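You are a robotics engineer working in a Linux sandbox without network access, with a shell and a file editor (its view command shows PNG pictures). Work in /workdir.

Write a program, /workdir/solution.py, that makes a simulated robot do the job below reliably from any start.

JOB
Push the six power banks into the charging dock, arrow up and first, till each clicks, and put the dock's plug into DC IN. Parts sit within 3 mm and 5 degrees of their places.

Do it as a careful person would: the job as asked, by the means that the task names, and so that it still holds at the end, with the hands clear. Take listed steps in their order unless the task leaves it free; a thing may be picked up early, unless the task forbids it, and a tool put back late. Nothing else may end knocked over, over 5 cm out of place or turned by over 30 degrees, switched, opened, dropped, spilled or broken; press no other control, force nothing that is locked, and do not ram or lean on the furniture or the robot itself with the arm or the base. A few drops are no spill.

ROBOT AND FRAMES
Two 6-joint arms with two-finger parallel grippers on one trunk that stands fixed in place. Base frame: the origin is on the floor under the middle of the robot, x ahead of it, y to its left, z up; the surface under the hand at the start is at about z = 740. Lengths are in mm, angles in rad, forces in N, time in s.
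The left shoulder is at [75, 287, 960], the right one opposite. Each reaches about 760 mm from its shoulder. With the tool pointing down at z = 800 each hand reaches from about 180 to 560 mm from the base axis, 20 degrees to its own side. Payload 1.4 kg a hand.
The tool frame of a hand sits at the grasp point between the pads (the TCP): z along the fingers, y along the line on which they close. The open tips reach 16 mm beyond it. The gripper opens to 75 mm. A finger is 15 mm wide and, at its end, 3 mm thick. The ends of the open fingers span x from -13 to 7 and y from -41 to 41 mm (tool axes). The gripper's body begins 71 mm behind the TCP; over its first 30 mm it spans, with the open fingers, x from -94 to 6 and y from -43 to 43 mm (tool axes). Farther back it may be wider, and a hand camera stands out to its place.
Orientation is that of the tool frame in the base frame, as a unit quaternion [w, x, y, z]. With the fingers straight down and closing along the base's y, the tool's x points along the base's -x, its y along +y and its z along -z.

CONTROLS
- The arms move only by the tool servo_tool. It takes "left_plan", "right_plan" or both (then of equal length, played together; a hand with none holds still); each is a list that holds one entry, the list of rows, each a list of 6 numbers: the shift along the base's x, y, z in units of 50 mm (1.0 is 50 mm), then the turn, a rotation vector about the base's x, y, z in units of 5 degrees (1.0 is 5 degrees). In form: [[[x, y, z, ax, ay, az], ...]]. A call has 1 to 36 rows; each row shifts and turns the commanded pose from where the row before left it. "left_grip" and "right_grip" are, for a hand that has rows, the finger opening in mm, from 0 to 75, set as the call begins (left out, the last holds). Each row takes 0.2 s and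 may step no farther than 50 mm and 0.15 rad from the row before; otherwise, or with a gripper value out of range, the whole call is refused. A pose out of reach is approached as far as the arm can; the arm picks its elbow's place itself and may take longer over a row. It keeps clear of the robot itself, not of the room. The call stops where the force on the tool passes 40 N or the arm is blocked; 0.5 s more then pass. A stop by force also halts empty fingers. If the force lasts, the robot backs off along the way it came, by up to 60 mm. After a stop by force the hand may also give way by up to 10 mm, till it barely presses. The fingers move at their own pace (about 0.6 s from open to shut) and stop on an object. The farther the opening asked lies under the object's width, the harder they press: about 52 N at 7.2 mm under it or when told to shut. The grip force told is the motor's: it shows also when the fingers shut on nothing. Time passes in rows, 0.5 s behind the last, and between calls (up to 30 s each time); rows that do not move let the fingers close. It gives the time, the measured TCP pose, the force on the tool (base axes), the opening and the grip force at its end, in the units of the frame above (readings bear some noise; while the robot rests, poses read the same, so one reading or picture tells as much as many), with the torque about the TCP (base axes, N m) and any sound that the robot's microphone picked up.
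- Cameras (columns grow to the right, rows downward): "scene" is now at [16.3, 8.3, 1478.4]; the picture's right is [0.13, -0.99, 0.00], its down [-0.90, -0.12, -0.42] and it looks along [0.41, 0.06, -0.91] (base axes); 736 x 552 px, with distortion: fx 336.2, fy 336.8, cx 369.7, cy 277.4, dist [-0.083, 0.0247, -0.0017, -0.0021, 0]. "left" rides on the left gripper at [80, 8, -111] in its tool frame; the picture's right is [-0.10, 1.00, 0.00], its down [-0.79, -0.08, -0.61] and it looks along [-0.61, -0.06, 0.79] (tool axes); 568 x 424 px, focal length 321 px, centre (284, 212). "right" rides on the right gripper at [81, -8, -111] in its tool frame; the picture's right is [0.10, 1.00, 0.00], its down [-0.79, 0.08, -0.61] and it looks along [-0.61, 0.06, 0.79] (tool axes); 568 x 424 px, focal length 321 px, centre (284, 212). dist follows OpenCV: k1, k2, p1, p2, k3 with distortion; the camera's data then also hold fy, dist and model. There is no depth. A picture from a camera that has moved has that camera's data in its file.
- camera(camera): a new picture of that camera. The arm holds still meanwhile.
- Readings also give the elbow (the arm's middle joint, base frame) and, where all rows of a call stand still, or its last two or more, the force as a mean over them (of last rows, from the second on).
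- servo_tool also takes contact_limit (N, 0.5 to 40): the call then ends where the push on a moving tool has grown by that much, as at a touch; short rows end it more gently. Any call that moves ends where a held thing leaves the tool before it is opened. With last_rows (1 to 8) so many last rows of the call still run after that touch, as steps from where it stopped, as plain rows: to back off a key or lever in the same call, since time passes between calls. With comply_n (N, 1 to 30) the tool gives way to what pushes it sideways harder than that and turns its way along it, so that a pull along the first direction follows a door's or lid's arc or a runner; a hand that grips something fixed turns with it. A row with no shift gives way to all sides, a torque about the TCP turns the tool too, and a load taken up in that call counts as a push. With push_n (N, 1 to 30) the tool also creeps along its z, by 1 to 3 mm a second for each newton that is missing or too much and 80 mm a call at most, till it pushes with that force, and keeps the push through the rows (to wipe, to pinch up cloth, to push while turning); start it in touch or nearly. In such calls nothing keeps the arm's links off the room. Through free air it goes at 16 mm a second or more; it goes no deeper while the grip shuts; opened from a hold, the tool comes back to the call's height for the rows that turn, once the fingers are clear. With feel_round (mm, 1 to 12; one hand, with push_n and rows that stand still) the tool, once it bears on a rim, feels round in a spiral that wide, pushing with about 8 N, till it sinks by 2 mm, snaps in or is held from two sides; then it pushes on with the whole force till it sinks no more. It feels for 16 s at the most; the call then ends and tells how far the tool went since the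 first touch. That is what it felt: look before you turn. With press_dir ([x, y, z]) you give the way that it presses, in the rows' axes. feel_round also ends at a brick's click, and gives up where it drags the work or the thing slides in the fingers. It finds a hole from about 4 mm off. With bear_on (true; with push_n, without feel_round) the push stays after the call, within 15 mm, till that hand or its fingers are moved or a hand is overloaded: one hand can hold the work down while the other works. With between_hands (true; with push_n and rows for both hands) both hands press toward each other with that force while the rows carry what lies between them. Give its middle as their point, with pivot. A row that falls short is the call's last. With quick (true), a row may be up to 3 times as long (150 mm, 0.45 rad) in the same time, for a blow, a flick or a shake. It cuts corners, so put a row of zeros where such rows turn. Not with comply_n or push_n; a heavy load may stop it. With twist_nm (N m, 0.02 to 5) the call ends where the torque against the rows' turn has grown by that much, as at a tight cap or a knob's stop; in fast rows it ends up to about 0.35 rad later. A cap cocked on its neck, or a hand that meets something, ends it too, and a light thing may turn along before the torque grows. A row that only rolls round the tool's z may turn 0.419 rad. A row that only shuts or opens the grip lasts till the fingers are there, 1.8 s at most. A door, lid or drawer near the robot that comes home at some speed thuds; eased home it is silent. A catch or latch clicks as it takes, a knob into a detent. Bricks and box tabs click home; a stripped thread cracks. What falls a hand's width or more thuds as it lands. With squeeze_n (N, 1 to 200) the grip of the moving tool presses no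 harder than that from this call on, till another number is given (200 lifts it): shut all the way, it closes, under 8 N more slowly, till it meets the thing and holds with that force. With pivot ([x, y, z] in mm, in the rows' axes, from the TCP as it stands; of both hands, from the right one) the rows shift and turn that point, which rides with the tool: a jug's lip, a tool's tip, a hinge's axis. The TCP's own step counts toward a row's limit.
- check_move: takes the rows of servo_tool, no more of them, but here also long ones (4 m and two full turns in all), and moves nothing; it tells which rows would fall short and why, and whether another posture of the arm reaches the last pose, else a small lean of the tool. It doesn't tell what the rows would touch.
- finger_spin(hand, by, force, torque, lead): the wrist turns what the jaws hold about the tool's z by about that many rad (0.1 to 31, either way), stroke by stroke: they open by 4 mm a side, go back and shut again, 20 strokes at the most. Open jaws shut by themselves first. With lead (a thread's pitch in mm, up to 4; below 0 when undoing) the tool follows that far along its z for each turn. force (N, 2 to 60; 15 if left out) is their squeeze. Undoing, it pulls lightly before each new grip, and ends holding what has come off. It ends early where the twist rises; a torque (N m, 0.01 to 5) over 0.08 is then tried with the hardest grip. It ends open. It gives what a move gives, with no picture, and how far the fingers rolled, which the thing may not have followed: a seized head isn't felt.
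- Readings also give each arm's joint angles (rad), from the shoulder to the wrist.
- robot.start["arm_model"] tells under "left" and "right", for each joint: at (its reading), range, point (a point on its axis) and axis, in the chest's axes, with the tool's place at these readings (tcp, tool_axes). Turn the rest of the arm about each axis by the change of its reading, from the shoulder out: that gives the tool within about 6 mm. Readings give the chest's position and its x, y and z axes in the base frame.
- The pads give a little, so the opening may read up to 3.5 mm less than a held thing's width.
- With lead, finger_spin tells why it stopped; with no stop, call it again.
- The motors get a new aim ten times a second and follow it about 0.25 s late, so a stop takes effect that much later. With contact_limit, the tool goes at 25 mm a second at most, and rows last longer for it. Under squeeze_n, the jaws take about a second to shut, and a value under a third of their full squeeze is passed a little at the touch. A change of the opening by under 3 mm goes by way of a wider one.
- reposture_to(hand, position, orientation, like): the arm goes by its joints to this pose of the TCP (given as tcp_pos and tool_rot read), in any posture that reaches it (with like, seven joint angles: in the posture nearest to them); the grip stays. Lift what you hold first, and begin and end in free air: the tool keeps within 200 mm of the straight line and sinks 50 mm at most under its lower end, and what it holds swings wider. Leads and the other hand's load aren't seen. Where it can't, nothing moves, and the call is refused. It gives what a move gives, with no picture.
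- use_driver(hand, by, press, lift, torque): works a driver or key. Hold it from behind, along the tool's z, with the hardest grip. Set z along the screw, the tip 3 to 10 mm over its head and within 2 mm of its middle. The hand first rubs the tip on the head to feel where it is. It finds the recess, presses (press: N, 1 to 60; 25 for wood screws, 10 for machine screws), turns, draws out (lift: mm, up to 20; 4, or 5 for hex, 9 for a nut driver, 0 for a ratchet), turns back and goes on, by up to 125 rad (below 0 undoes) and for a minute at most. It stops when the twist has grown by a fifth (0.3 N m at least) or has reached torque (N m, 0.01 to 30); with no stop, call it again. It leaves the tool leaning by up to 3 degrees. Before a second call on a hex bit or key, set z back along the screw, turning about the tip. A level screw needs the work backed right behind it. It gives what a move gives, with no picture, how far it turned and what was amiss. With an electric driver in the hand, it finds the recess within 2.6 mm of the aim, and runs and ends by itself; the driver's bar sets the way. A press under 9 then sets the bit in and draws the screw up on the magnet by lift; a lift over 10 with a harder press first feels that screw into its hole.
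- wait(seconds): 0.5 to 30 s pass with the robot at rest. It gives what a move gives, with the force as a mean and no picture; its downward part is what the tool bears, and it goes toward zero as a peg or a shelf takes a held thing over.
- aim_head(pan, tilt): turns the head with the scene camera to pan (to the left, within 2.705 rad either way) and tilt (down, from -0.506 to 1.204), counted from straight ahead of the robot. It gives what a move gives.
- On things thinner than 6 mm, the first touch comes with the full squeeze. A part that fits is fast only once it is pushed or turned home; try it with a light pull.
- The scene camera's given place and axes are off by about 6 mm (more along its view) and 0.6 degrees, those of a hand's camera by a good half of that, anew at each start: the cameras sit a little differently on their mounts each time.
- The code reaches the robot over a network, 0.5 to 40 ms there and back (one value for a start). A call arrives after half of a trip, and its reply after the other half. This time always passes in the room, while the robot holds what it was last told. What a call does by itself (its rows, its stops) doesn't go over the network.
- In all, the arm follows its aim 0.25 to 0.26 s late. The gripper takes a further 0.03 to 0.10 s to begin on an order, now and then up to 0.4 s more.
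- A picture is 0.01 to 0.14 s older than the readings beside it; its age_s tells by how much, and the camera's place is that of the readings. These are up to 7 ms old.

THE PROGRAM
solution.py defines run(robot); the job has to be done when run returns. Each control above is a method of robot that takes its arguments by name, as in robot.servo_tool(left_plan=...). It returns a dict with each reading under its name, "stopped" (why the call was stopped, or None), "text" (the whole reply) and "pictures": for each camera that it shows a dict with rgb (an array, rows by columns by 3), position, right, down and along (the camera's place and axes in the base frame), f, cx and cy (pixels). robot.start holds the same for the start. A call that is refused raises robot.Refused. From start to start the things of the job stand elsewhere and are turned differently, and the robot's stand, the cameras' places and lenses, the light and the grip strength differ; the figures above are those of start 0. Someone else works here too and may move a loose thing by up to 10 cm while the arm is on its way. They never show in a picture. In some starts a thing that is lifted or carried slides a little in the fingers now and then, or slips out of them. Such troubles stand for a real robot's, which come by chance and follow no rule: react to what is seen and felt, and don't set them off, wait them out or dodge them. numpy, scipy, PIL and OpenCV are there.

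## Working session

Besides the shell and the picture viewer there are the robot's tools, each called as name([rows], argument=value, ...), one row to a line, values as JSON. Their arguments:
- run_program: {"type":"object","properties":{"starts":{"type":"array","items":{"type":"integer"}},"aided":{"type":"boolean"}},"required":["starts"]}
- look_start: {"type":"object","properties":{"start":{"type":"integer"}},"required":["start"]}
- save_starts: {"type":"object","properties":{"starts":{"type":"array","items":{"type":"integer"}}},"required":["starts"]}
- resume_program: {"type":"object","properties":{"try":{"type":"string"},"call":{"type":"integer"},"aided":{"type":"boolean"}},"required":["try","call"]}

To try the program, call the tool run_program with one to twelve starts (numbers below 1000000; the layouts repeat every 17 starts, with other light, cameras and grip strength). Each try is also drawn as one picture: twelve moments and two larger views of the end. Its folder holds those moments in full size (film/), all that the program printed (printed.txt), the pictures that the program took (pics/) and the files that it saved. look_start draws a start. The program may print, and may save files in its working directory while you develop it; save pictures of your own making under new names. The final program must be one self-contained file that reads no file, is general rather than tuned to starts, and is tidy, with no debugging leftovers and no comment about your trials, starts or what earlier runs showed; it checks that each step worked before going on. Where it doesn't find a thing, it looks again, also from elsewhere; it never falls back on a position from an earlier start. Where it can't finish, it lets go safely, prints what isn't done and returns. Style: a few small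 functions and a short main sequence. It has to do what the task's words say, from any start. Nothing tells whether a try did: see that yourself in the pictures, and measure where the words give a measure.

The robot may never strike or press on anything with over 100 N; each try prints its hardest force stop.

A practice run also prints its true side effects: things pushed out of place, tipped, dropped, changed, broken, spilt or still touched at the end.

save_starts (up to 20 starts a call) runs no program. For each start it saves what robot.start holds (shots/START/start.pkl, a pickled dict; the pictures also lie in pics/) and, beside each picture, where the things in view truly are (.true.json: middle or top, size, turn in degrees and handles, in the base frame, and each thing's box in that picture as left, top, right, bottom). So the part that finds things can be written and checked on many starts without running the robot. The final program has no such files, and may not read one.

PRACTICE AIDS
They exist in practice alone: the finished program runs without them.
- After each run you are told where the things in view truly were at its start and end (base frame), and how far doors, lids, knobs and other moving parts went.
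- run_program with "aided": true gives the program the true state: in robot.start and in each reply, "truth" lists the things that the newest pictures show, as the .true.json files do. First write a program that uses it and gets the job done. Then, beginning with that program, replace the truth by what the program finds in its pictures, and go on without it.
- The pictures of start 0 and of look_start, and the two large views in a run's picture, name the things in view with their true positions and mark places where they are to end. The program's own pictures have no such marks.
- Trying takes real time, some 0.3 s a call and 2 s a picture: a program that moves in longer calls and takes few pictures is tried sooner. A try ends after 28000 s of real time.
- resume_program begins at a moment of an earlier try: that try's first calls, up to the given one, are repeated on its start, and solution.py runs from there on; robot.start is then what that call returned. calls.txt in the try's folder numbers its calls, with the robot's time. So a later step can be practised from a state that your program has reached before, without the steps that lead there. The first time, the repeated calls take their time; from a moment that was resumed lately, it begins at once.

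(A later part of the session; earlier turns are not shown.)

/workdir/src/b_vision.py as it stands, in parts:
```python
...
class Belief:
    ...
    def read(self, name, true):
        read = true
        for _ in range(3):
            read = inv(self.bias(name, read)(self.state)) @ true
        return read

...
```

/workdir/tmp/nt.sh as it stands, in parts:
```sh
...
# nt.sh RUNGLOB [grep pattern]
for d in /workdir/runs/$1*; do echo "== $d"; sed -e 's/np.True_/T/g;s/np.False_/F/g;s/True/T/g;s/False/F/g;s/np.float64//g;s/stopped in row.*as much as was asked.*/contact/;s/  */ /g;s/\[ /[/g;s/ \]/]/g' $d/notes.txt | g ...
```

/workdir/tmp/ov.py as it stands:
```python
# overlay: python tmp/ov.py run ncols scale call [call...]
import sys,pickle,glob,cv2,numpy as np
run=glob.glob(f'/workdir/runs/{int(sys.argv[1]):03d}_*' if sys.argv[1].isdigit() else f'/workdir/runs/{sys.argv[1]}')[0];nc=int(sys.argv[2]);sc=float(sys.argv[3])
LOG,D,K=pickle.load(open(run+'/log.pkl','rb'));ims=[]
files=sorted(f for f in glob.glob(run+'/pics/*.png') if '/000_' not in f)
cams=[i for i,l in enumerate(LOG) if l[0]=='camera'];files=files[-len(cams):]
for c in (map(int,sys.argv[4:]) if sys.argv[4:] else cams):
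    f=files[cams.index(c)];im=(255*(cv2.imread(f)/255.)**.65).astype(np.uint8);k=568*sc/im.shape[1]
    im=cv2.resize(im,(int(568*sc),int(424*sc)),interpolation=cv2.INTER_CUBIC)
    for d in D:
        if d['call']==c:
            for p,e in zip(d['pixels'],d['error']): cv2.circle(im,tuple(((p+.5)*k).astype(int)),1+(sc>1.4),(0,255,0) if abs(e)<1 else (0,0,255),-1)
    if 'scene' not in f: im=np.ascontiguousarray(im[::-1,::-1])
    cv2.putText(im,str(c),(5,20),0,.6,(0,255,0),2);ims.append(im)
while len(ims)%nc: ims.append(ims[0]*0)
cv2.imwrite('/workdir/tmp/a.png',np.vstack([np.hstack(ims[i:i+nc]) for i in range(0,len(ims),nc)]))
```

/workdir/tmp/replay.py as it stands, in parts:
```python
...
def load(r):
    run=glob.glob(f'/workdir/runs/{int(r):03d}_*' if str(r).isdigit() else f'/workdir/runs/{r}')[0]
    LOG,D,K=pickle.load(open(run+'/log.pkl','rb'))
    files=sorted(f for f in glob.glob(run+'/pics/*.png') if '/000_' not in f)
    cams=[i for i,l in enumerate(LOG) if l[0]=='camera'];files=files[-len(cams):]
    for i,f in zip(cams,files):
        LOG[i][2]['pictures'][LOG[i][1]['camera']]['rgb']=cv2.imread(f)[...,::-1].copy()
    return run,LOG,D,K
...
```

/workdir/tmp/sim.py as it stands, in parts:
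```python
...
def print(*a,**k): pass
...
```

run_program(starts=[102,136,153,170,156,158,161,162,123,173,175,179])

```text
start 102: the program ran to its end; ended at 695 s after 276 calls; force stops 0; side effects: none; picture: runs/029_start102/film.png
truly, at the start (base frame, mm): rental power bank middle [438.0, 203.0, 749.0], turned -77.0 degrees; rental power bank middle [498.0, 333.0, 749.0], turned -100.0 degrees; rental power bank middle [277.0, 131.0, 749.0], turned -50.0 degrees; rental power bank middle [327.0, 329.0, 749.0], turned -119.0 degrees; rental power bank middle [212.0, -15.0, 749.0], turned -13.0 degrees; rental power bank middle [344.0, -48.0, 749.0], turned -169.0 degrees; dock plug middle [365.0, -269.0, 747.0], turned -89.0 degrees; dock cord middle [415.0, -390.0, 743.0]; dock leaflet middle [654.0, -19.0, 873.0], turned -81.0 degrees
truly, at the end (base frame, mm): rental power bank middle [421.0, -28.0, 774.0], turned -90.0 degrees; rental power bank middle [421.0, 50.0, 822.0], turned -90.0 degrees; rental power bank middle [421.0, -28.0, 822.0], turned -90.0 degrees; rental power bank middle [421.0, -106.0, 774.0], turned -90.0 degrees; rental power bank middle [421.0, -106.0, 822.0], turned -90.0 degrees; rental power bank middle [421.0, 50.0, 774.0], turned -90.0 degrees; dock plug middle [395.0, -172.0, 799.0], turned -89.0 degrees; dock cord middle [434.0, -333.0, 753.0]
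advance: the power bank has left the fingers
All six power banks and the plug have clicked home.

start 136: the program ran to its end; ended at 629 s after 250 calls; force stops 0; side effects: none; picture: runs/029_start136/film.png
truly, at the start (base frame, mm): rental power bank middle [438.0, 203.0, 749.0], turned -77.0 degrees; rental power bank middle [498.0, 333.0, 749.0], turned -100.0 degrees; rental power bank middle [277.0, 131.0, 749.0], turned -50.0 degrees; rental power bank middle [327.0, 329.0, 749.0], turned -119.0 degrees; rental power bank middle [212.0, -15.0, 749.0], turned -13.0 degrees; rental power bank middle [344.0, -48.0, 749.0], turned -169.0 degrees; dock plug middle [365.0, -269.0, 747.0], turned -89.0 degrees; dock cord middle [415.0, -390.0, 743.0]; dock leaflet middle [654.0, -20.0, 873.0], turned -81.0 degrees
truly, at the end (base frame, mm): rental power bank middle [421.0, -28.0, 774.0], turned -90.0 degrees; rental power bank middle [421.0, 50.0, 822.0], turned -90.0 degrees; rental power bank middle [421.0, -28.0, 822.0], turned -90.0 degrees; rental power bank middle [421.0, -106.0, 774.0], turned -90.0 degrees; rental power bank middle [421.0, -106.0, 822.0], turned -90.0 degrees; rental power bank middle [421.0, 50.0, 774.0], turned -90.0 degrees; dock plug middle [395.0, -172.0, 799.0], turned -89.0 degrees; dock cord middle [434.0, -334.0, 753.0]
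All six power banks and the plug have clicked home.

start 153: the program ran to its end; ended at 648 s after 267 calls; force stops 0; side effects: none; picture: runs/029_start153/film.png
truly, at the start (base frame, mm): rental power bank middle [438.0, 203.0, 749.0], turned -77.0 degrees; rental power bank middle [498.0, 333.0, 749.0], turned -100.0 degrees; rental power bank middle [277.0, 131.0, 749.0], turned -50.0 degrees; rental power bank middle [327.0, 329.0, 749.0], turned -119.0 degrees; rental power bank middle [212.0, -15.0, 749.0], turned -13.0 degrees; rental power bank middle [344.0, -48.0, 749.0], turned -169.0 degrees; dock plug middle [365.0, -269.0, 747.0], turned -89.0 degrees; dock cord middle [415.0, -390.0, 743.0]; dock leaflet middle [654.0, -20.0, 873.0], turned -81.0 degrees
truly, at the end (base frame, mm): rental power bank middle [421.0, -28.0, 774.0], turned -90.0 degrees; rental power bank middle [421.0, 50.0, 822.0], turned -90.0 degrees; rental power bank middle [421.0, -28.0, 822.0], turned -90.0 degrees; rental power bank middle [421.0, -106.0, 774.0], turned -90.0 degrees; rental power bank middle [421.0, -106.0, 822.0], turned -90.0 degrees; rental power bank middle [421.0, 50.0, 774.0], turned -90.0 degrees; dock plug middle [395.0, -173.0, 798.0], turned -87.0 degrees; dock cord middle [433.0, -337.0, 753.0]
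advance: the power bank does not lie as it seemed to
All six power banks and the plug have clicked home.

start 170: the program ran to its end; ended at 999 s after 387 calls; force stops 0; side effects: none; picture: runs/029_start170/film.png
truly, at the start (base frame, mm): rental power bank middle [438.0, 203.0, 749.0], turned -77.0 degrees; rental power bank middle [498.0, 333.0, 749.0], turned -100.0 degrees; rental power bank middle [277.0, 131.0, 749.0], turned -50.0 degrees; rental power bank middle [327.0, 329.0, 749.0], turned -119.0 degrees; rental power bank middle [212.0, -15.0, 749.0], turned -13.0 degrees; rental power bank middle [344.0, -48.0, 749.0], turned -169.0 degrees; dock plug middle [365.0, -269.0, 747.0], turned -89.0 degrees; dock cord middle [415.0, -390.0, 743.0]; dock leaflet middle [654.0, -20.0, 873.0], turned -81.0 degrees
truly, at the end (base frame, mm): rental power bank middle [421.0, -28.0, 774.0], turned -90.0 degrees; rental power bank middle [421.0, 50.0, 822.0], turned -90.0 degrees; rental power bank middle [421.0, -28.0, 822.0], turned -90.0 degrees; rental power bank middle [421.0, -106.0, 774.0], turned -90.0 degrees; rental power bank middle [421.0, -106.0, 822.0], turned -90.0 degrees; rental power bank middle [421.0, 50.0, 774.0], turned -90.0 degrees; dock plug middle [395.0, -172.0, 799.0], turned -89.0 degrees; dock cord middle [434.0, -332.0, 753.0]
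advance: there is no room for the hand at the power bank
advance: there is no room for the hand at the power bank
advance: the power bank has left the fingers
advance: the power bank has left the fingers
advance: the power bank has left the fingers
advance: the power bank has left the fingers
All six power banks and the plug have clicked home.

start 156: the program ran to its end; ended at 1007 s after 396 calls; force stops 0; side effects: none; picture: runs/029_start156/film.png
truly, at the start (base frame, mm): rental power bank middle [421.0, 156.0, 749.0], turned -96.0 degrees; rental power bank middle [451.0, 267.0, 749.0], turned -101.0 degrees; rental power bank middle [317.0, 73.0, 749.0], turned -85.0 degrees; rental power bank middle [231.0, 210.0, 749.0], turned -75.0 degrees; rental power bank middle [311.0, -90.0, 749.0], turned -33.0 degrees; rental power bank middle [316.0, -239.0, 749.0], turned -174.0 degrees; dock plug middle [412.0, -346.0, 747.0], turned -95.0 degrees; dock cord middle [426.0, -447.0, 743.0]; dock leaflet middle [623.0, -14.0, 873.0], turned -91.0 degrees
truly, at the end (base frame, mm): rental power bank middle [421.0, 0.0, 822.0], turned -90.0 degrees; rental power bank middle [421.0, -78.0, 822.0], turned -90.0 degrees; rental power bank middle [421.0, 0.0, 774.0], turned -90.0 degrees; rental power bank middle [421.0, -156.0, 822.0], turned -90.0 degrees; rental power bank middle [421.0, -78.0, 774.0], turned -90.0 degrees; rental power bank middle [421.0, -156.0, 774.0], turned -90.0 degrees; dock plug middle [395.0, -222.0, 799.0], turned -90.0 degrees; dock cord middle [435.0, -380.0, 753.0]
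advance: the power bank does not lie as it seemed to
advance: the power bank has left the fingers
recover: the left arm was stopped: stopped in row 2 (right hand): the held thing left the tool; the commanded pose is now the measured one
advance: the power bank has left the fingers
advance: the power bank does not lie as it seemed to
advance: the power bank does not lie as it seemed to
advance: the power bank does not lie as it seemed to
All six power banks and the plug have clicked home.

start 158: the program ran to its end; ended at 660 s after 268 calls; force stops 0; side effects: none; picture: runs/029_start158/film.png
truly, at the start (base frame, mm): rental power bank middle [424.0, 58.0, 749.0], turned -71.0 degrees; rental power bank middle [406.0, 190.0, 749.0], turned -91.0 degrees; rental power bank middle [275.0, -7.0, 749.0], turned -82.0 degrees; rental power bank middle [240.0, 170.0, 749.0], turned -115.0 degrees; rental power bank middle [223.0, -129.0, 749.0], turned 11.0 degrees; rental power bank middle [244.0, -322.0, 749.0], turned 154.0 degrees; dock plug middle [422.0, -384.0, 747.0], turned -92.0 degrees; dock cord middle [428.0, -493.0, 743.0]
truly, at the end (base frame, mm): rental power bank middle [421.0, -50.0, 774.0], turned -90.0 degrees; rental power bank middle [421.0, -128.0, 774.0], turned -90.0 degrees; rental power bank middle [421.0, -206.0, 774.0], turned -90.0 degrees; rental power bank middle [421.0, -206.0, 822.0], turned -90.0 degrees; rental power bank middle [421.0, -50.0, 822.0], turned -90.0 degrees; rental power bank middle [421.0, -128.0, 822.0], turned -90.0 degrees; dock plug middle [395.0, -272.0, 799.0], turned -90.0 degrees; dock cord middle [434.0, -432.0, 753.0]
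All six power banks and the plug have clicked home.

start 161: the program ran to its end; ended at 833 s after 342 calls; force stops 0; side effects: none; picture: runs/029_start161/film.png
truly, at the start (base frame, mm): rental power bank middle [523.0, 188.0, 749.0], turned -116.0 degrees; rental power bank middle [519.0, 295.0, 749.0], turned -76.0 degrees; rental power bank middle [220.0, 112.0, 749.0], turned -70.0 degrees; rental power bank middle [365.0, 361.0, 749.0], turned -100.0 degrees; rental power bank middle [299.0, -16.0, 749.0], turned 22.0 degrees; rental power bank middle [368.0, -215.0, 749.0], turned -142.0 degrees; dock plug middle [419.0, -312.0, 747.0], turned -88.0 degrees; dock cord middle [427.0, -403.0, 743.0]
truly, at the end (base frame, mm): rental power bank middle [421.0, -28.0, 774.0], turned -90.0 degrees; rental power bank middle [421.0, 50.0, 822.0], turned -90.0 degrees; rental power bank middle [421.0, -106.0, 822.0], turned -90.0 degrees; rental power bank middle [421.0, -28.0, 822.0], turned -90.0 degrees; rental power bank middle [421.0, -106.0, 774.0], turned -90.0 degrees; rental power bank middle [421.0, 50.0, 774.0], turned -90.0 degrees; dock plug middle [395.0, -172.0, 799.0], turned -91.0 degrees; dock cord middle [436.0, -326.0, 752.0]
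advance: the power bank has left the fingers
advance: the power bank has left the fingers
advance: the power bank has left the fingers
recover: the left arm was stopped: stopped in row 2 (right hand): the held thing left the tool; the commanded pose is now the measured one
advance: the plug does not lie as it seemed to
All six power banks and the plug have clicked home.

start 162: the program ran to its end; ended at 768 s after 301 calls; force stops 0; side effects: none; picture: runs/029_start162/film.png
truly, at the start (base frame, mm): rental power bank middle [448.0, 142.0, 749.0], turned -89.0 degrees; rental power bank middle [493.0, 283.0, 749.0], turned -96.0 degrees; rental power bank middle [227.0, 87.0, 749.0], turned -73.0 degrees; rental power bank middle [363.0, 298.0, 749.0], turned -71.0 degrees; rental power bank middle [327.0, -150.0, 749.0], turned -8.0 degrees; rental power bank middle [237.0, -174.0, 749.0], turned -164.0 degrees; dock plug middle [429.0, -382.0, 747.0], turned -87.0 degrees; dock cord middle [429.0, -461.0, 743.0]
truly, at the end (base frame, mm): rental power bank middle [421.0, -78.0, 774.0], turned -90.0 degrees; rental power bank middle [421.0, -156.0, 774.0], turned -90.0 degrees; rental power bank middle [421.0, -156.0, 822.0], turned -90.0 degrees; rental power bank middle [421.0, 0.0, 822.0], turned -90.0 degrees; rental power bank middle [421.0, 0.0, 774.0], turned -90.0 degrees; rental power bank middle [421.0, -78.0, 822.0], turned -90.0 degrees; dock plug middle [395.0, -222.0, 799.0], turned -89.0 degrees; dock cord middle [436.0, -376.0, 752.0]
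advance: the power bank has left the fingers
advance: the power bank does not lie as it seemed to
advance: the power bank has left the fingers
All six power banks and the plug have clicked home.

start 123: the program ran to its end; ended at 839 s after 312 calls; force stops 0; side effects: none; picture: runs/029_start123/film.png
truly, at the start (base frame, mm): rental power bank middle [524.0, 91.0, 749.0], turned -100.0 degrees; rental power bank middle [519.0, 241.0, 749.0], turned -107.0 degrees; rental power bank middle [361.0, -25.0, 749.0], turned -83.0 degrees; rental power bank middle [296.0, 176.0, 749.0], turned -95.0 degrees; rental power bank middle [272.0, -136.0, 749.0], turned -6.0 degrees; rental power bank middle [396.0, -145.0, 749.0], turned -175.0 degrees; dock plug middle [472.0, -395.0, 747.0], turned -94.0 degrees; dock cord middle [478.0, -496.0, 743.0]
truly, at the end (base frame, mm): rental power bank middle [471.0, -206.0, 774.0], turned -90.0 degrees; rental power bank middle [471.0, -128.0, 822.0], turned -90.0 degrees; rental power bank middle [471.0, -128.0, 774.0], turned -90.0 degrees; rental power bank middle [471.0, -206.0, 822.0], turned -90.0 degrees; rental power bank middle [471.0, -50.0, 822.0], turned -90.0 degrees; rental power bank middle [471.0, -50.0, 774.0], turned -90.0 degrees; dock plug middle [445.0, -272.0, 799.0], turned -90.0 degrees; dock cord middle [485.0, -430.0, 753.0]
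advance: the plug doesn't go into DC IN
All six power banks and the plug have clicked home.

start 173: the program ran to its end; ended at 1191 s after 533 calls; force stops 0; side effects: none; picture: runs/029_start173/film.png
truly, at the start (base frame, mm): rental power bank middle [421.0, 156.0, 749.0], turned -96.0 degrees; rental power bank middle [451.0, 267.0, 749.0], turned -101.0 degrees; rental power bank middle [317.0, 73.0, 749.0], turned -85.0 degrees; rental power bank middle [231.0, 210.0, 749.0], turned -75.0 degrees; rental power bank middle [311.0, -90.0, 749.0], turned -33.0 degrees; rental power bank middle [316.0, -239.0, 749.0], turned -174.0 degrees; dock plug middle [412.0, -346.0, 747.0], turned -95.0 degrees; dock leaflet middle [623.0, -14.0, 873.0], turned -91.0 degrees; dock cord middle [426.0, -447.0, 743.0]
truly, at the end (base frame, mm): rental power bank middle [421.0, 0.0, 822.0], turned -90.0 degrees; rental power bank middle [421.0, -78.0, 822.0], turned -90.0 degrees; rental power bank middle [421.0, 0.0, 774.0], turned -90.0 degrees; rental power bank middle [421.0, -156.0, 822.0], turned -90.0 degrees; rental power bank middle [421.0, -78.0, 774.0], turned -90.0 degrees; rental power bank middle [421.0, -156.0, 774.0], turned -90.0 degrees; dock plug middle [396.0, -222.0, 798.0], turned -89.0 degrees; dock cord middle [435.0, -381.0, 752.0]
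advance: the power bank has left the fingers
advance: the power bank has left the fingers
advance: the power bank can't be lined up with slot 2
advance: the power bank does not lie as it seemed to
advance: the power bank can't be lined up with slot 6
recover: the power bank has left the fingers
advance: the plug doesn't go into DC IN
All six power banks and the plug have clicked home.

start 175: the program ran to its end; ended at 737 s after 317 calls; force stops 0; side effects: none; picture: runs/029_start175/film.png
truly, at the start (base frame, mm): rental power bank middle [424.0, 58.0, 749.0], turned -71.0 degrees; rental power bank middle [406.0, 190.0, 749.0], turned -91.0 degrees; rental power bank middle [275.0, -7.0, 749.0], turned -82.0 degrees; rental power bank middle [240.0, 170.0, 749.0], turned -115.0 degrees; rental power bank middle [223.0, -129.0, 749.0], turned 11.0 degrees; rental power bank middle [244.0, -322.0, 749.0], turned 154.0 degrees; dock plug middle [422.0, -384.0, 747.0], turned -92.0 degrees; dock cord middle [428.0, -493.0, 743.0]
truly, at the end (base frame, mm): rental power bank middle [421.0, -50.0, 774.0], turned -90.0 degrees; rental power bank middle [421.0, -128.0, 774.0], turned -90.0 degrees; rental power bank middle [421.0, -206.0, 774.0], turned -90.0 degrees; rental power bank middle [421.0, -206.0, 822.0], turned -90.0 degrees; rental power bank middle [421.0, -128.0, 822.0], turned -90.0 degrees; rental power bank middle [421.0, -50.0, 822.0], turned -90.0 degrees; dock plug middle [395.0, -272.0, 799.0], turned -91.0 degrees; dock cord middle [435.0, -431.0, 753.0]
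All six power banks and the plug have clicked home.

start 179: the program ran to its end; ended at 623 s after 246 calls; force stops 0; side effects: none; picture: runs/029_start179/film.png
truly, at the start (base frame, mm): rental power bank middle [448.0, 142.0, 749.0], turned -89.0 degrees; rental power bank middle [493.0, 283.0, 749.0], turned -96.0 degrees; rental power bank middle [227.0, 87.0, 749.0], turned -73.0 degrees; rental power bank middle [363.0, 298.0, 749.0], turned -71.0 degrees; rental power bank middle [327.0, -150.0, 749.0], turned -8.0 degrees; rental power bank middle [237.0, -174.0, 749.0], turned -164.0 degrees; dock plug middle [429.0, -382.0, 747.0], turned -87.0 degrees; dock cord middle [429.0, -461.0, 743.0]
truly, at the end (base frame, mm): rental power bank middle [421.0, -78.0, 774.0], turned -90.0 degrees; rental power bank middle [421.0, -156.0, 774.0], turned -90.0 degrees; rental power bank middle [421.0, -156.0, 822.0], turned -90.0 degrees; rental power bank middle [421.0, 0.0, 822.0], turned -90.0 degrees; rental power bank middle [421.0, 0.0, 774.0], turned -90.0 degrees; rental power bank middle [421.0, -78.0, 822.0], turned -90.0 degrees; dock plug middle [396.0, -222.0, 798.0], turned -90.0 degrees; dock cord middle [436.0, -376.0, 751.0]
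advance: the power bank does not lie as it seemed to
All six power banks and the plug have clicked home.
```

```bash
cd /workdir && cat > tmp/t44.py <<'EOF'
import sys,glob,pickle,re,numpy as np
np.set_printoptions(precision=0,suppress=True,linewidth=200)
for run in sorted(glob.glob(f'/workdir/runs/{sys.argv[1]}_*')):
    LOG,D,K=pickle.load(open(run+'/log.pkl','rb'));N=open(run+'/notes.txt').read().split('\n');plan=''
    for j,line in enumerate(N):
        if 'PLAN' in line: plan=re.sub(r'\s+',' ',line)[:95]
        if 'left the fingers' in line:
            i=int(line[1:line.index(']')]);n,k,r=LOG[i];h='left' if 'left_plan' in k else 'right';R=np.array(k[h+'_plan'][0])
            print(run[-8:],i,len(R),'ask',R.sum(0)*[50,50,50,5,5,5],'at',np.array(r[h+'_tcp_pos']),'F',np.array(r[h+'_ft_force']),'gap',r[h+'_finger_gap'],(r['stopped'] or '')[11:18],r.get('heard'),'|',plan)
EOF
python tmp/t44.py 029; python tmp/t44.py 028
```

```text
start102 148 6 ask [ 0. -0. 34. -0. -0. -0.] at [280. 122. 794.] F [-0.  0.  0.] gap 0.0 row 6 ( None | [139] PLAN slot 5 left 6 [264. 129. 39.] grasp [ 0. 0. 2. 38. -0. 176.] [303. 122. 50.]
start156 89 6 ask [ 0.  0. 35. -0.  0. -0.] at [ 303. -113.  782.] F [-0.  0. -2.] gap 42.5  None | [80] PLAN slot 2 right 8.96 [323. -92. 57.] grasp [-10. 0. 3. 0. -38. 0.] False
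start156 110 12 ask [ 34.  28.  -7.  -4.  -3. -54.] at [329. -87. 777.] F [0. 1. 0.] gap 0.0 row 12  None | [99] PLAN slot 2 right 5.46 [317. -97. 55.] grasp [-10. 0. 3. 0. -38. 0.] False
start161 27 4 ask [-54. -13.  -9.  -1.  -0.   2.] at [ 282. -199.  791.] F [0. 0. 0.] gap 0.1 row 4 ( None | [16] PLAN slot 1 left 4.06 [ 360. -218. -51.] grasp [-40. 0. 3. 0. -42. 0.] [ 309. -227. -50.]
start161 238 21 ask [   5. -199.   45.   -9.   -1.  -50.] at [258. -14. 836.] F [ 2. -5. -0.] gap 0.0 row 12  None | [227] PLAN slot 6 left 11.75 [308. 121. 51.] grasp [-40. 0. 3. 0. -32. 0.] False
start161 256 6 ask [-0. -0. 34. -0.  0.  0.] at [272.  43. 800.] F [ 0. -1. -2.] gap 41.6  None | [247] PLAN slot 6 right 11.75 [295. 68. 63.] grasp [-40. 0. 3. 0. -32. 0.] False
start162 59 6 ask [-0. -0. 34.  0. -0. -0.] at [438. 137. 789.] F [-2. -2. -0.] gap 0.2 row 6 ( None | [49] PLAN slot 2 right 8.96 [452. 151. 2.] grasp [-10. 0. 3. 0. -38. 0.] False
start162 91 6 ask [-0. -0. 34.  0. -0. -0.] at [434. 136. 786.] F [ 1.  2. -0.] gap 0.2 row 6 ( None | [82] PLAN slot 2 right 5.46 [450. 153. 3.] grasp [-10. 0. 3. 0. -38. 0.] False
start170 58 6 ask [-0.  0. 34.  0. -0.  0.] at [342. -51. 805.] F [-0.  0.  0.] gap 0.0 row 6 ( None | [49] PLAN slot 1 left 2.67 [332. -51. -80.] grasp [ 0. 0. 7. 8. -42. -3.] False
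start170 141 6 ask [-0.  0. 34.  0.  0. -0.] at [429. 197. 796.] F [ 1. -0. -1.] gap 0.1 row 6 ( None | [132] PLAN slot 2 left 6.91 [427. 202. 13.] grasp [ 0. 0. 3. 0. -42. 0.] False
start170 256 14 ask [ 45.   4.  -7.   1.  -4. -64.] at [340. 142. 787.] F [-1. -1. -0.] gap 0.2 row 14  None | [245] PLAN slot 5 left 5.40 [264. 130. 39.] grasp [ 30. 0. 2. 0. -21. 0.] [303. 157. -25.]
start170 310 12 ask [ 89. 196. -16.   1.  -4. -26.] at [285.  75. 791.] F [ 1. -2. -1.] gap 0.0 row 9 ( None | [299] PLAN slot 6 left 5.45 [215. -36. 77.] grasp [ -10. 0. 7. -48. 12. -171.] [303. 157. 50.]
start173 45 12 ask [ 16. -89.  -2.  -2.  -2.  51.] at [324.   8. 792.] F [ 0. -2. -1.] gap 0.0 row 11  None | [34] PLAN slot 1 left 7.10 [329. 75. -50.] grasp [-10. 0. 3. 0. -35. 0.] False
start173 104 11 ask [ 24.  24.  -8.  -5.  -3. -57.] at [327. -88. 776.] F [ 1.  1. -2.] gap 0.0 row 11  None | [93] PLAN slot 2 right 8.96 [322. -90. 57.] grasp [-10. 0. 3. 0. -38. 0.] False
start173 373 22 ask [-54. 239. -51.  -1.   0.  26.] at [255.   1. 805.] F [ 2.  3. -1.] gap 0.0 row 18  None | [323] PLAN slot 6 right 5.10 [286. 110. 27.] grasp [-40. 0. -0. 0. 0. 0.] False
start124 231 6 ask [ 0. -0. 34. -0. -0.  0.] at [263. 156. 790.] F [-1.  1. -1.] gap 0.0 row 6 ( None | [222] PLAN slot 6 left 5.90 [232. 171. -27.] grasp [30. 0. -0. 0. 0. 0.] [309. 57. 48.]
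start127 29 6 ask [-0.  0. 34.  0.  0.  0.] at [ 339. -192.  805.] F [-0.  0. -0.] gap 0.0 row 6 ( None | [20] PLAN slot 1 left 3.02 [ 361. -221. -53.] grasp [-35. 0. 7. 8. -38. -3.] [ 308. -229. -50.]
start127 241 6 ask [-0. -0. 34. -0.  0.  0.] at [278. 107. 800.] F [-0.  0. -1.] gap 0.2 row 6 ( None | [232] PLAN slot 6 right 11.75 [308. 122. 51.] grasp [-40. 0. 3. 0. -32. 0.] False
start127 259 6 ask [-0. -0. 34. -0.  0.  0.] at [272. 104. 798.] F [-0.  1. -1.] gap 0.0 row 6 ( None | [250] PLAN slot 6 right 8.55 [304. 119. 51.] grasp [-40. 0. 2. 0. -25. 0.] False
start141 166 23 ask [ 32. 150.  37.   5.   3. 118.] at [ 273. -215.  831.] F [-2.  4.  1.] gap 0.0 row 10  None | [154] PLAN slot 5 left 5.49 [ 228. -325. -118.] grasp [-40. 0. 7. 8. -35. -2.] False
_start93 234 6 ask [-0. -0. 34. -0.  0.  0.] at [268. 178. 798.] F [-3. -4. -1.] gap 0.0 row 6 ( None | [227] PLAN slot 6 right 5.60 [308. 160. 0.] grasp [-40. 0. -0. 0. 0. 0.] False
_start93 260 6 ask [ 0. -0. 34. -0. -0. -0.] at [338. 152. 794.] F [ 1. -1. -0.] gap 0.0 row 6 ( None | [251] PLAN slot 6 left 11.75 [377. 153. 0.] grasp [-40. 0. 3. 0. -32. 0.] False
```

```bash
cd /workdir && for s in 173 156 170; do echo == $s; grep -E "PLAN|SETBACK|HEARD|inspect" runs/029_start$s/notes.txt | sed 's/  */ /g' | cut -c1-130; done
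```

```text
== 173
[16] PLAN slot 1 left 5.77 [333. 74. 6.] grasp [ 10. 0. 3. 0. -32. 0.] [329. 74. -49.]
[34] PLAN slot 1 left 7.10 [329. 75. -50.] grasp [-10. 0. 3. 0. -35. 0.] False
[45] SETBACK advance the power bank has left the fingers 
[53] inspect 0.70 [338. 35. 750. -11. 5. -24.] [341. 36. 746. -1. -1. -25.]
[57] inspect 0.74 [433. 158. 738. -4. 1. -4.] [430. 160. 743. 0. -1. -5.]
[58] PLAN slot 1 right 8.96 [341. 36. -25.] grasp [-10. 0. 3. 0. -38. 0.] False
[81] PLAN slot 1 right 7.95 [412. -1. 1.] grasp [-35. 0. 3. 0. -42. 0.] False
[88] HEARD snap
[93] PLAN slot 2 right 8.96 [322. -90. 57.] grasp [-10. 0. 3. 0. -38. 0.] False
[104] SETBACK advance the power bank has left the fingers 
[112] inspect 0.76 [341. -78. 742. 8. 4. 27.] [342. -80. 744. 2. -0. 29.]
[113] PLAN slot 2 right 7.46 [342. -80. 29.] grasp [-10. 0. 3. 0. -38. 0.] False
[161] SETBACK advance the power bank can't be lined up with slot 2 
[175] inspect 0.72 [346. -75. 741. 9. 1. 29.] [347. -77. 743. 2. -1. 30.]
[176] PLAN slot 2 left 5.10 [347. -77. 30.] grasp [-10. 0. 3. 0. -35. 0.] False
[197] PLAN slot 2 left 7.95 [404. -77. 1.] grasp [-35. 0. 3. 0. -42. 0.] False
[204] HEARD snap
[209] PLAN slot 3 left 7.10 [ 330. -241. -82.] grasp [-10. 0. 3. 0. -35. 0.] False
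[235] PLAN slot 3 left 7.95 [ 410. -154. 1.] grasp [-35. 0. 3. 0. -42. 0.] False
[242] HEARD snap
[247] PLAN slot 4 left 11.75 [432. 159. -4.] grasp [-40. 0. 3. 0. -32. 0.] False
[264] HEARD snap
[269] PLAN slot 5 left 11.75 [460. 269. -10.] grasp [-40. 0. 3. 0. -32. 0.] False
[286] HEARD snap
[291] PLAN slot 6 right 2.40 [238. 209. 17.] grasp [-40. 0. 4. 8. 0. 0.] False
[296] SETBACK advance the power bank does not lie as it seemed to 
[304] inspect 0.57 [241. 209. 744. -11. 4. 17.] [240. 211. 747. -4. 3. 16.]
[305] PLAN slot 6 left 0.10 [240. 211. 16.] grasp [30. 0. 4. 8. 0. 0.] [283. 109. 26.]
[323] PLAN slot 6 right 5.10 [286. 110. 27.] grasp [-40. 0. -0. 0. 0. 0.] False
[370] SETBACK advance the power bank can't be lined up with slot 6 
[373] SETBACK recover the power bank has left the fingers 
[377] PLAN slot 6 right 5.99 [316. -71. -31.] grasp [-10. 0. 2. 0. -21. 0.] False
[400] PLAN slot 6 left 8.75 [ 404. -155. 1.] grasp [-40. 0. 3. 0. -32. 0.] False
[408] HEARD snap
[413] PLAN DC IN right 12.17 [ 423. -345. -6.] grasp [ -6. 0. 5. 0. -38. 0.] False
[498] SETBACK advance the plug doesn't go into DC IN 
[510] inspect 0.90 [ 418. -344. 747. 0. 0. -6.] [ 420. -345. 747. -0. 0. -8.]
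[511] PLAN DC IN right 8.67 [ 420. -345. -8.] grasp [ -6. 0. 5. 0. -38. 0.] False
[527] HEARD snap
== 156
[16] PLAN slot 1 right 5.96 [331. 71. 6.] grasp [ 10. 0. 3. 0. -32. 0.] [330. 71. -50.]
[21] SETBACK advance the power bank does not lie as it seemed to 
[26] PLAN slot 1 left 5.96 [335. 6. 6.] grasp [ 20. 0. 3. 0. -32. 0.] [329. 34. 51.]
[47] inspect 0.83 [329. 34. 751. 7. 7. 50.] [332. 32. 748. 2. -0. 51.]
[48] PLAN slot 1 right 8.46 [332. 32. 51.] grasp [-10. 0. 3. 0. -38. 0.] False
[67] PLAN slot 1 left 7.95 [408. -3. 1.] grasp [-35. 0. 3. 0. -42. 0.] False
[75] HEARD snap
[80] PLAN slot 2 right 8.96 [323. -92. 57.] grasp [-10. 0. 3. 0. -38. 0.] False
[89] SETBACK advance the power bank has left the fingers 
[90] SETBACK recover the left arm was stopped: stopped in row 2 (right hand): the held thing left the tool; the commanded pose is 
[98] inspect 0.82 [317. -95. 740. 8. 2. 55.] [317. -97. 747. 2. -0. 55.]
[99] PLAN slot 2 right 5.46 [317. -97. 55.] grasp [-10. 0. 3. 0. -38. 0.] False
[110] SETBACK advance the power bank has left the fingers 
[118] inspect 0.74 [345. -86. 745. 10. 2. 18.] [346. -87. 745. 3. 2. 18.]
[119] PLAN slot 2 right 5.96 [346. -87. 18.] grasp [-10. 0. 3. 0. -38. 0.] False
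[138] PLAN slot 2 left 7.95 [408. -80. 1.] grasp [-35. 0. 3. 0. -42. 0.] False
[146] HEARD snap
[151] PLAN slot 3 left 7.10 [ 330. -241. -81.] grasp [-10. 0. 3. 0. -35. 0.] False
[176] PLAN slot 3 left 7.95 [ 401. -155. 1.] grasp [-35. 0. 3. 0. -42. 0.] False
[183] HEARD snap
[188] PLAN slot 4 left 11.75 [431. 158. -5.] grasp [-40. 0. 3. 0. -32. 0.] False
[209] HEARD snap
[214] PLAN slot 5 left 11.75 [459. 269. -11.] grasp [-40. 0. 3. 0. -32. 0.] False
[231] HEARD snap
[236] PLAN slot 6 right 2.76 [238. 209. 14.] grasp [-28. 0. 4. 8. 0. 0.] [324. 109. 1.]
[241] SETBACK advance the power bank does not lie as it seemed to 
[249] inspect 0.63 [240. 207. 748. -10. 6. 17.] [238. 209. 749. -0. -1. 15.]
[250] PLAN slot 6 right -0.74 [238. 209. 15.] grasp [-28. 0. 4. 8. 0. 0.] [284. 108. 1.]
[255] SETBACK advance the power bank does not lie as it seemed to 
[263] inspect 0.69 [240. 207. 749. -11. 6. 17.] [238. 209. 750. -2. -0. 15.]
[264] PLAN slot 6 left -22.53 [238. 209. 15.] drag [ 1. 2. 15. 0. 0. 60.] [257. 163. 15.]
[276] inspect 0.62 [250. 172. 747. -15. -2. 14.] [249. 174. 749. -6. -1. 14.]
[277] PLAN slot 6 right 4.32 [249. 174. 14.] grasp [-40. 0. -0. 0. 0. 0.] False
[280] SETBACK advance the power bank does not lie as it seemed to 
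[288] inspect 0.74 [250. 172. 748. -14. -2. 14.] [250. 174. 748. -1. -1. 15.]
[289] PLAN slot 6 left 3.15 [250. 174. 15.] grasp [30. 0. -0. 0. 0. 0.] [284. 108. 51.]
[307] PLAN slot 6 right 8.15 [285. 110. 53.] grasp [-10. 0. 3. 0. -32. 0.] False
[330] PLAN slot 6 left 8.75 [ 412. -156. 1.] grasp [-40. 0. 3. 0. -32. 0.] False
[338] HEARD snap
[343] PLAN DC IN right 12.17 [ 422. -345. -5.] grasp [ -6. 0. 5. 0. -38. 0.] False
[390] HEARD snap
== 170
[19] inspect 0.52 [191. -14. 774. 12. 30. 67.] [200. -16. 754. 5. 3. 78.]
[20] PLAN slot 1 right -2.10 [200. -16. 78.] grasp [30. 0. 4. 8. 0. 0.] [ 304. -192. -50.]
[25] SETBACK advance there is no room for the hand at the power bank 
[33] inspect 0.45 [191. -14. 777. 13. 30. 67.] [199. -17. 757. 6. 4. 78.]
[34] PLAN slot 1 right -4.74 [199. -18. 78.] grasp [30. 0. 5. 8. -7. -0.] [ 304. -193. -50.]
[39] SETBACK advance there is no room for the hand at the power bank 
[48] inspect 0.52 [191. -15. 775. 13. 29. 69.] [200. -18. 752. 4. 3. 78.]
[49] PLAN slot 1 left 2.67 [332. -51. -80.] grasp [ 0. 0. 7. 8. -42. -3.] False
[58] SETBACK advance the power bank has left the fingers 
[66] inspect 0.80 [342. -49. 736. -0. 5. -77.] [341. -48. 748. -2. -0. -80.]
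[70] inspect 0.40 [191. -15. 775. 13. 29. 69.] [195. -19. 762. 5. 7. 76.]
[71] PLAN slot 1 left 14.79 [195. -19. 76.] drag [ -2. -1. 15. -0. -0. -160.] [231. -55. 76.]
[82] inspect 0.80 [344. -49. 732. -0. 2. -78.] [341. -47. 748. -2. -0. -80.]
[83] PLAN slot 1 left 1.41 [341. -47. -80.] grasp [-40. 0. 7. 8. -31. -2.] [ 303. -123. -50.]
[101] PLAN slot 1 left 6.41 [ 303. -125. -50.] grasp [ 0. 0. 3. 0. -42. 0.] False
[120] PLAN slot 1 left 7.45 [380. 47. 0.] grasp [-35. 0. 3. 0. -42. 0.] False
[127] HEARD snap
[132] PLAN slot 2 left 6.91 [427. 202. 13.] grasp [ 0. 0. 3. 0. -42. 0.] False
[141] SETBACK advance the power bank has left the fingers 
[149] inspect 0.80 [423. 200. 749. -12. -3. 12.] [426. 199. 746. 0. -2. 13.]
[150] PLAN slot 2 left 3.41 [426. 199. 13.] grasp [ 0. 0. 3. 0. -42. 0.] False
[174] PLAN slot 2 right 7.95 [379. -31. -0.] grasp [-35. 0. 3. 0. -42. 0.] False
[182] HEARD snap
[187] PLAN slot 3 left 6.91 [315. 330. -30.] grasp [ 0. 0. 3. 0. -42. 0.] False
[206] PLAN slot 3 left 7.95 [ 379. -109. 0.] grasp [-35. 0. 3. 0. -42. 0.] False
[213] HEARD snap
[218] PLAN slot 4 left 11.75 [487. 333. -9.] grasp [-40. 0. 3. 0. -32. 0.] False
[240] HEARD snap
[245] PLAN slot 5 left 5.40 [264. 130. 39.] grasp [ 30. 0. 2. 0. -21. 0.] [303. 157. -25.]
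[256] SETBACK advance the power bank has left the fingers 
[264] inspect 0.71 [297. 153. 751. -9. 3. -19.] [300. 154. 747. -1. -1. -20.]
[265] PLAN slot 5 left 6.16 [300. 154. -20.] grasp [-28. 0. 0. 0. -7. 0.] False
[286] PLAN slot 5 right 8.75 [390. -30. -0.] grasp [-40. 0. 3. 0. -32. 0.] False
[294] HEARD snap
[299] PLAN slot 6 left 5.45 [215. -36. 77.] grasp [ -10. 0. 7. -48. 12. -171.] [303. 157. 50.]
[310] SETBACK advance the power bank has left the fingers 
[318] inspect 0.76 [230. 19. 759. 6. 14. 57.] [238. 17. 749. 2. 1. 61.]
[319] PLAN slot 6 left 6 [238. 17. 61.] grasp [ 0. 0. 3. 49. -0. 173.] [303. 122. 50.]
[337] PLAN slot 6 right 11.40 [304. 123. 50.] grasp [-40. 0. 2. 0. -28. 0.] False
[356] HEARD snap
[361] PLAN DC IN right 12.17 [ 344. -274. 1.] grasp [ -6. 0. 5. 0. -38. 0.] False
[382] HEARD snap
```

```bash
cd /workdir && awk -F'[][]' '$2>=113 && $2<=161' runs/029_start173/notes.txt | grep -v "held 0.00" | sed 's/  */ /g; s/np.float64//g' | cut -c1-110 | head -50; echo; awk -F'[][]' '$2>=323 && $2<=373' runs/029_start173/notes.txt | grep -v "held 0.00" | sed 's/  */ /g; s/np.float64//g' | cut -c1-110 | head -40
```

```text
[113] PLAN slot 2 right 7.46 [342. -80. 29.] grasp [-10. 0. 3. 0. -38. 0.] False
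[116] lying 0.98 2 [-0.11 0.98 -0.44 -0.03 0. -0.21]
[118] lying 0.87 1 [-0.82 0.06 0.62 -0.05 -0.06 -0.09]
[120] down [ 1.65 0.17 0.16 -0.02 -0.23 0.45]
[121] gap 51.50
[123] held 0.06 8 [ 0.22 2.39 -2.29 0.34 2.76 0.49]
[123] held 0.31 -8 [-3.84 0.05 -0.85 0.78 -6.37 -0.05]
[123] held 0.32 -16 [-4.29 0.15 -1.17 -0.94 0.99 -0.08]
[123] held 0.30 -26 [-5.26 0.5 -1.67 -1.01 10.98 0.45]
[123] held 0.10 -40 [-1.4 -1.07 0.06 -0.05 -0.06 0.54]
[125] held 0.26 8 [-0.81 0.69 -6.47 0.23 1.46 -0.73]
[125] held 0.27 -8 [-2.95 2.4 -3.59 -1.93 -3.88 2.86]
[125] held 0.23 -16 [-4.29 -0. -0.58 -0.23 0.09 0.17]
[125] held 0.21 -26 [-4.57 0.17 1.6 -0.38 6.33 0.37]
[125] held 0.08 -40 [-1.54 0.78 0.33 -0.31 0.72 0.53]
[125] align False [-13.21 0.81 1.48 0.03 0.01 0.15]
[126] slide ((-14.0), -4) [-3.78 -0.68 0.37 -0.29 -0.1 -0.28] [-0.7, -0.6, 0.2]
[127] held 0.28 -8 [-3.51 -0.08 -2.38 0.53 -4.7 0.08]
[127] held 0.25 -16 [-4.39 0.26 -0.59 -0.74 0.3 0.4 ]
[127] held 0.05 26 [-0.01 -0.09 -0.06 0.07 1.61 0.78]
[127] held 0.21 -26 [-4.36 0.15 1.42 0.27 6.23 0.25]
[127] held 0.09 -40 [-2.43 -0.41 1.78 -0.06 3.84 0.82]
[127] align False [-3.91 0.12 0.37 -0.22 -0.11 -0.19]
[128] slide ((-14.0), -4) [-3.95 -0.56 1.22 0.06 -0.01 -0.07] [-0.9, -2.2, 0.5]
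[129] held 0.27 8 [ 0.46 0.56 -6.72 0.21 1.14 -0.55]
[129] held 0.25 -8 [-3.48 0.16 -2.11 0.07 -5.12 0.34]
[129] held 0.23 -16 [-4.62 0.18 -0.28 -0.58 0.2 0.39]
[129] held 0.22 -26 [-5.02 0.34 1.75 -0.13 6.99 0.62]
[129] held 0.05 40 [ 0.41 -1.21 -2.27 0.03 -3.06 -0.37]
[129] held 0.11 -40 [-2.32 -0.37 1.7 0.51 3.36 0.72]
[129] align False [-4.24 -0.4 1.25 0.03 -0.01 -0.02]
[130] slide ((-14.0), -4) [-4.55 0.11 1.24 0.02 0. -0.03] [-0.8, -0.5, -0.1]
[131] held 0.05 0 [-0.28 0.73 -0.45 -0.78 -1.26 -0.71]
[131] held 0.08 -8 [-2.39 0.07 -0.38 -0. -0.34 -0.04]
[131] held 0.26 -16 [-4.67 0.4 -0.52 -1.19 0.53 0.63]
[131] held 0.23 -26 [-4.85 0.5 1.52 -0.91 6.9 0.79]
[131] held 0.08 -40 [-1.6 -1.15 -0.18 -0.26 0.24 0.96]
[131] align False [-4.6 0.25 1.15 0.03 -0. -0.02]
[132] slide ((-14.0), -4) [-3.58 -0.02 0.88 0. -0. -0.03] [-1.3, -1.0, -0.7]
[133] held 0.07 0 [ 8.91 2.65 -3.04 0.23 -3.63 1.13]
[133] held 0.27 -8 [-3.77 -0.05 -2.21 -0.34 -4.65 0.3 ]
[133] held 0.20 -16 [-4.38 -0.2 -0.27 -0.68 -0.16 0.08]
[133] held 0.23 -26 [-4.54 0. 1.52 -0.54 6.39 0.33]
[133] held 0.08 -40 [-2.5 -0.57 2.03 0.22 4.29 0.87]
[133] align False [-3.6 0.2 0.91 0.01 -0.02 0.01]
[134] slide ((-14.0), -4) [-3.68 0.21 1.39 0.1 -0.12 0.03] [-0.9, -0.5, -1.5]
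[135] held 0.11 8 [-1.48 2.54 -3.82 0.22 -1.82 1.77]
[135] held 0.25 -8 [-2.92 1.21 -2.73 0.93 -4.98 1.85]
[135] held 0.25 -16 [-4.67 0.08 -0.41 -0.57 0.37 0.5 ]
[135] held 0.22 -26 [-4.66 -0.17 1.59 -0.48 6.47 0.19]

[323] patches []
[323] survey {'power bank': 1, 'plug': 1} [[286, 110, 27], [423, -345, -6]]
[323] PLAN slot 6 right 5.10 [286. 110. 27.] grasp [-40. 0. -0. 0. 0. 0.] False
[326] lying 0.93 2 [-2. 0.14 0.07 0.02 0.02 0.38]
[328] lying 0.97 2 [ 0.6 -0.3 0.24 0.01 0.05 -0.12]
[330] down [ 0.27 1.51 -1.21 -0.06 0.2 0.06]
[331] gap 51.60
[333] held 0.85 0 [ 0.77 0.34 -0.22 0.1 -0. -0.57]
[335] held 0.85 0 [-0.67 -0.63 0.41 0.06 0.31 -0.1 ]
[335] align True [-14.99 -2.34 1.56 -0.14 0.36 -0.41]
[336] slide ((-14.0), -4) [-3.1 1.91 1.06 0.24 -0.15 0.32] [-0.2, 0.8, -0.5]
[337] slide ((-14.0), -4) [-4.83 0.5 0.49 0.14 0.09 -0.11] [-2.7, -0.3, -0.9]
[338] align False [-4.83 0.5 0.49 0.14 0.09 -0.11]
[339] slide ((-14.0), -4) [-4.71 -0.39 1.85 0.13 -0.25 -0.1 ] [-2.4, -0.3, -1.3]
[340] align False [-4.71 -0.39 1.85 0.13 -0.25 -0.1 ]
[341] slide ((-14.0), -4) [-3.74 1.21 0.52 -0.1 0.11 0.27] [-2.3, -0.4, -0.8]
[342] slide ((-14.0), -4) [-2.48 0.37 1.6 -0.12 0.12 0.28] [-1.5, 0.4, -0.9]
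[343] align False [-2.48 0.37 1.6 -0.12 0.12 0.28]
[344] slide ((-14.0), -4) [-5.88 -0.48 -0.05 -0.07 0. -0.28] [-3.1, -1.0, -0.7]
[345] align False [-5.88 -0.48 -0.05 -0.07 0. -0.28]
[346] slide ((-14.0), -4) [-3.53 0.36 2.01 0.26 -0.33 -0.28] [-2.9, -0.5, -1.0]
[347] align False [-3.53 0.36 2.01 0.26 -0.33 -0.28]
[348] slide ((-14.0), -4) [-3.97 -1.19 0.18 -0.02 0.24 0.2 ] [-2.2, -0.4, -0.8]
[349] slide ((-14.0), -4) [-4.49 0.51 0.17 0.01 0.25 0.2 ] [-2.6, -0.4, -1.3]
[350] align False [-4.49 0.51 0.17 0.01 0.25 0.2 ]
[351] slide ((-14.0), -4) [-4.7 0.89 1.06 0.03 -0.21 -0.03] [-1.2, -1.0, -1.3]
[352] align False [-4.7 0.89 1.06 0.03 -0.21 -0.03]
[353] slide ((-14.0), -4) [-4.93 0.16 2.03 0.03 -0.1 -0.03] [-1.7, -1.0, -0.8]
[354] align False [-4.93 0.16 2.03 0.03 -0.1 -0.03]
[355] slide ((-14.0), -4) [-3.24 -0.51 2.21 -0.1 -0.09 -0.03] [-1.7, -0.3, -0.4]
[356] slide ((-14.0), -4) [-3.14 -0.09 0.72 -0.1 -0.09 -0.03] [-3.4, -0.9, -0.7]
[357] align False [-3.14 -0.09 0.72 -0.1 -0.09 -0.03]
[358] slide ((-14.0), -4) [-4.39 -0.27 0.19 0.11 0.13 0.1 ] [-2.4, -0.1, -1.3]
[359] align False [-4.39 -0.27 0.19 0.11 0.13 0.1 ]
[360] slide ((-14.0), -4) [-4.23 0.68 1.35 0.13 0.25 -0.01] [-2.8, -0.3, -0.3]
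[361] align False [-4.23 0.68 1.35 0.13 0.25 -0.01]
[362] slide ((-14.0), -4) [-4.23 0.08 0.86 0.13 -0.21 -0.02] [-1.8, -0.3, -0.3]
[363] align False [-4.23 0.08 0.86 0.13 -0.21 -0.02]
[364] slide ((-14.0), -4) [-5.19 0.89 0.59 -0.19 0.02 -0.02] [-2.3, -0.6, -1.6]
[365] align False [-5.19 0.89 0.59 -0.19 0.02 -0.02]
```

```bash
cd /workdir && python tmp/ov.py 029_start173 3 0.8 118 123 127 335 338 294 && echo ok
```

```text
ok
```

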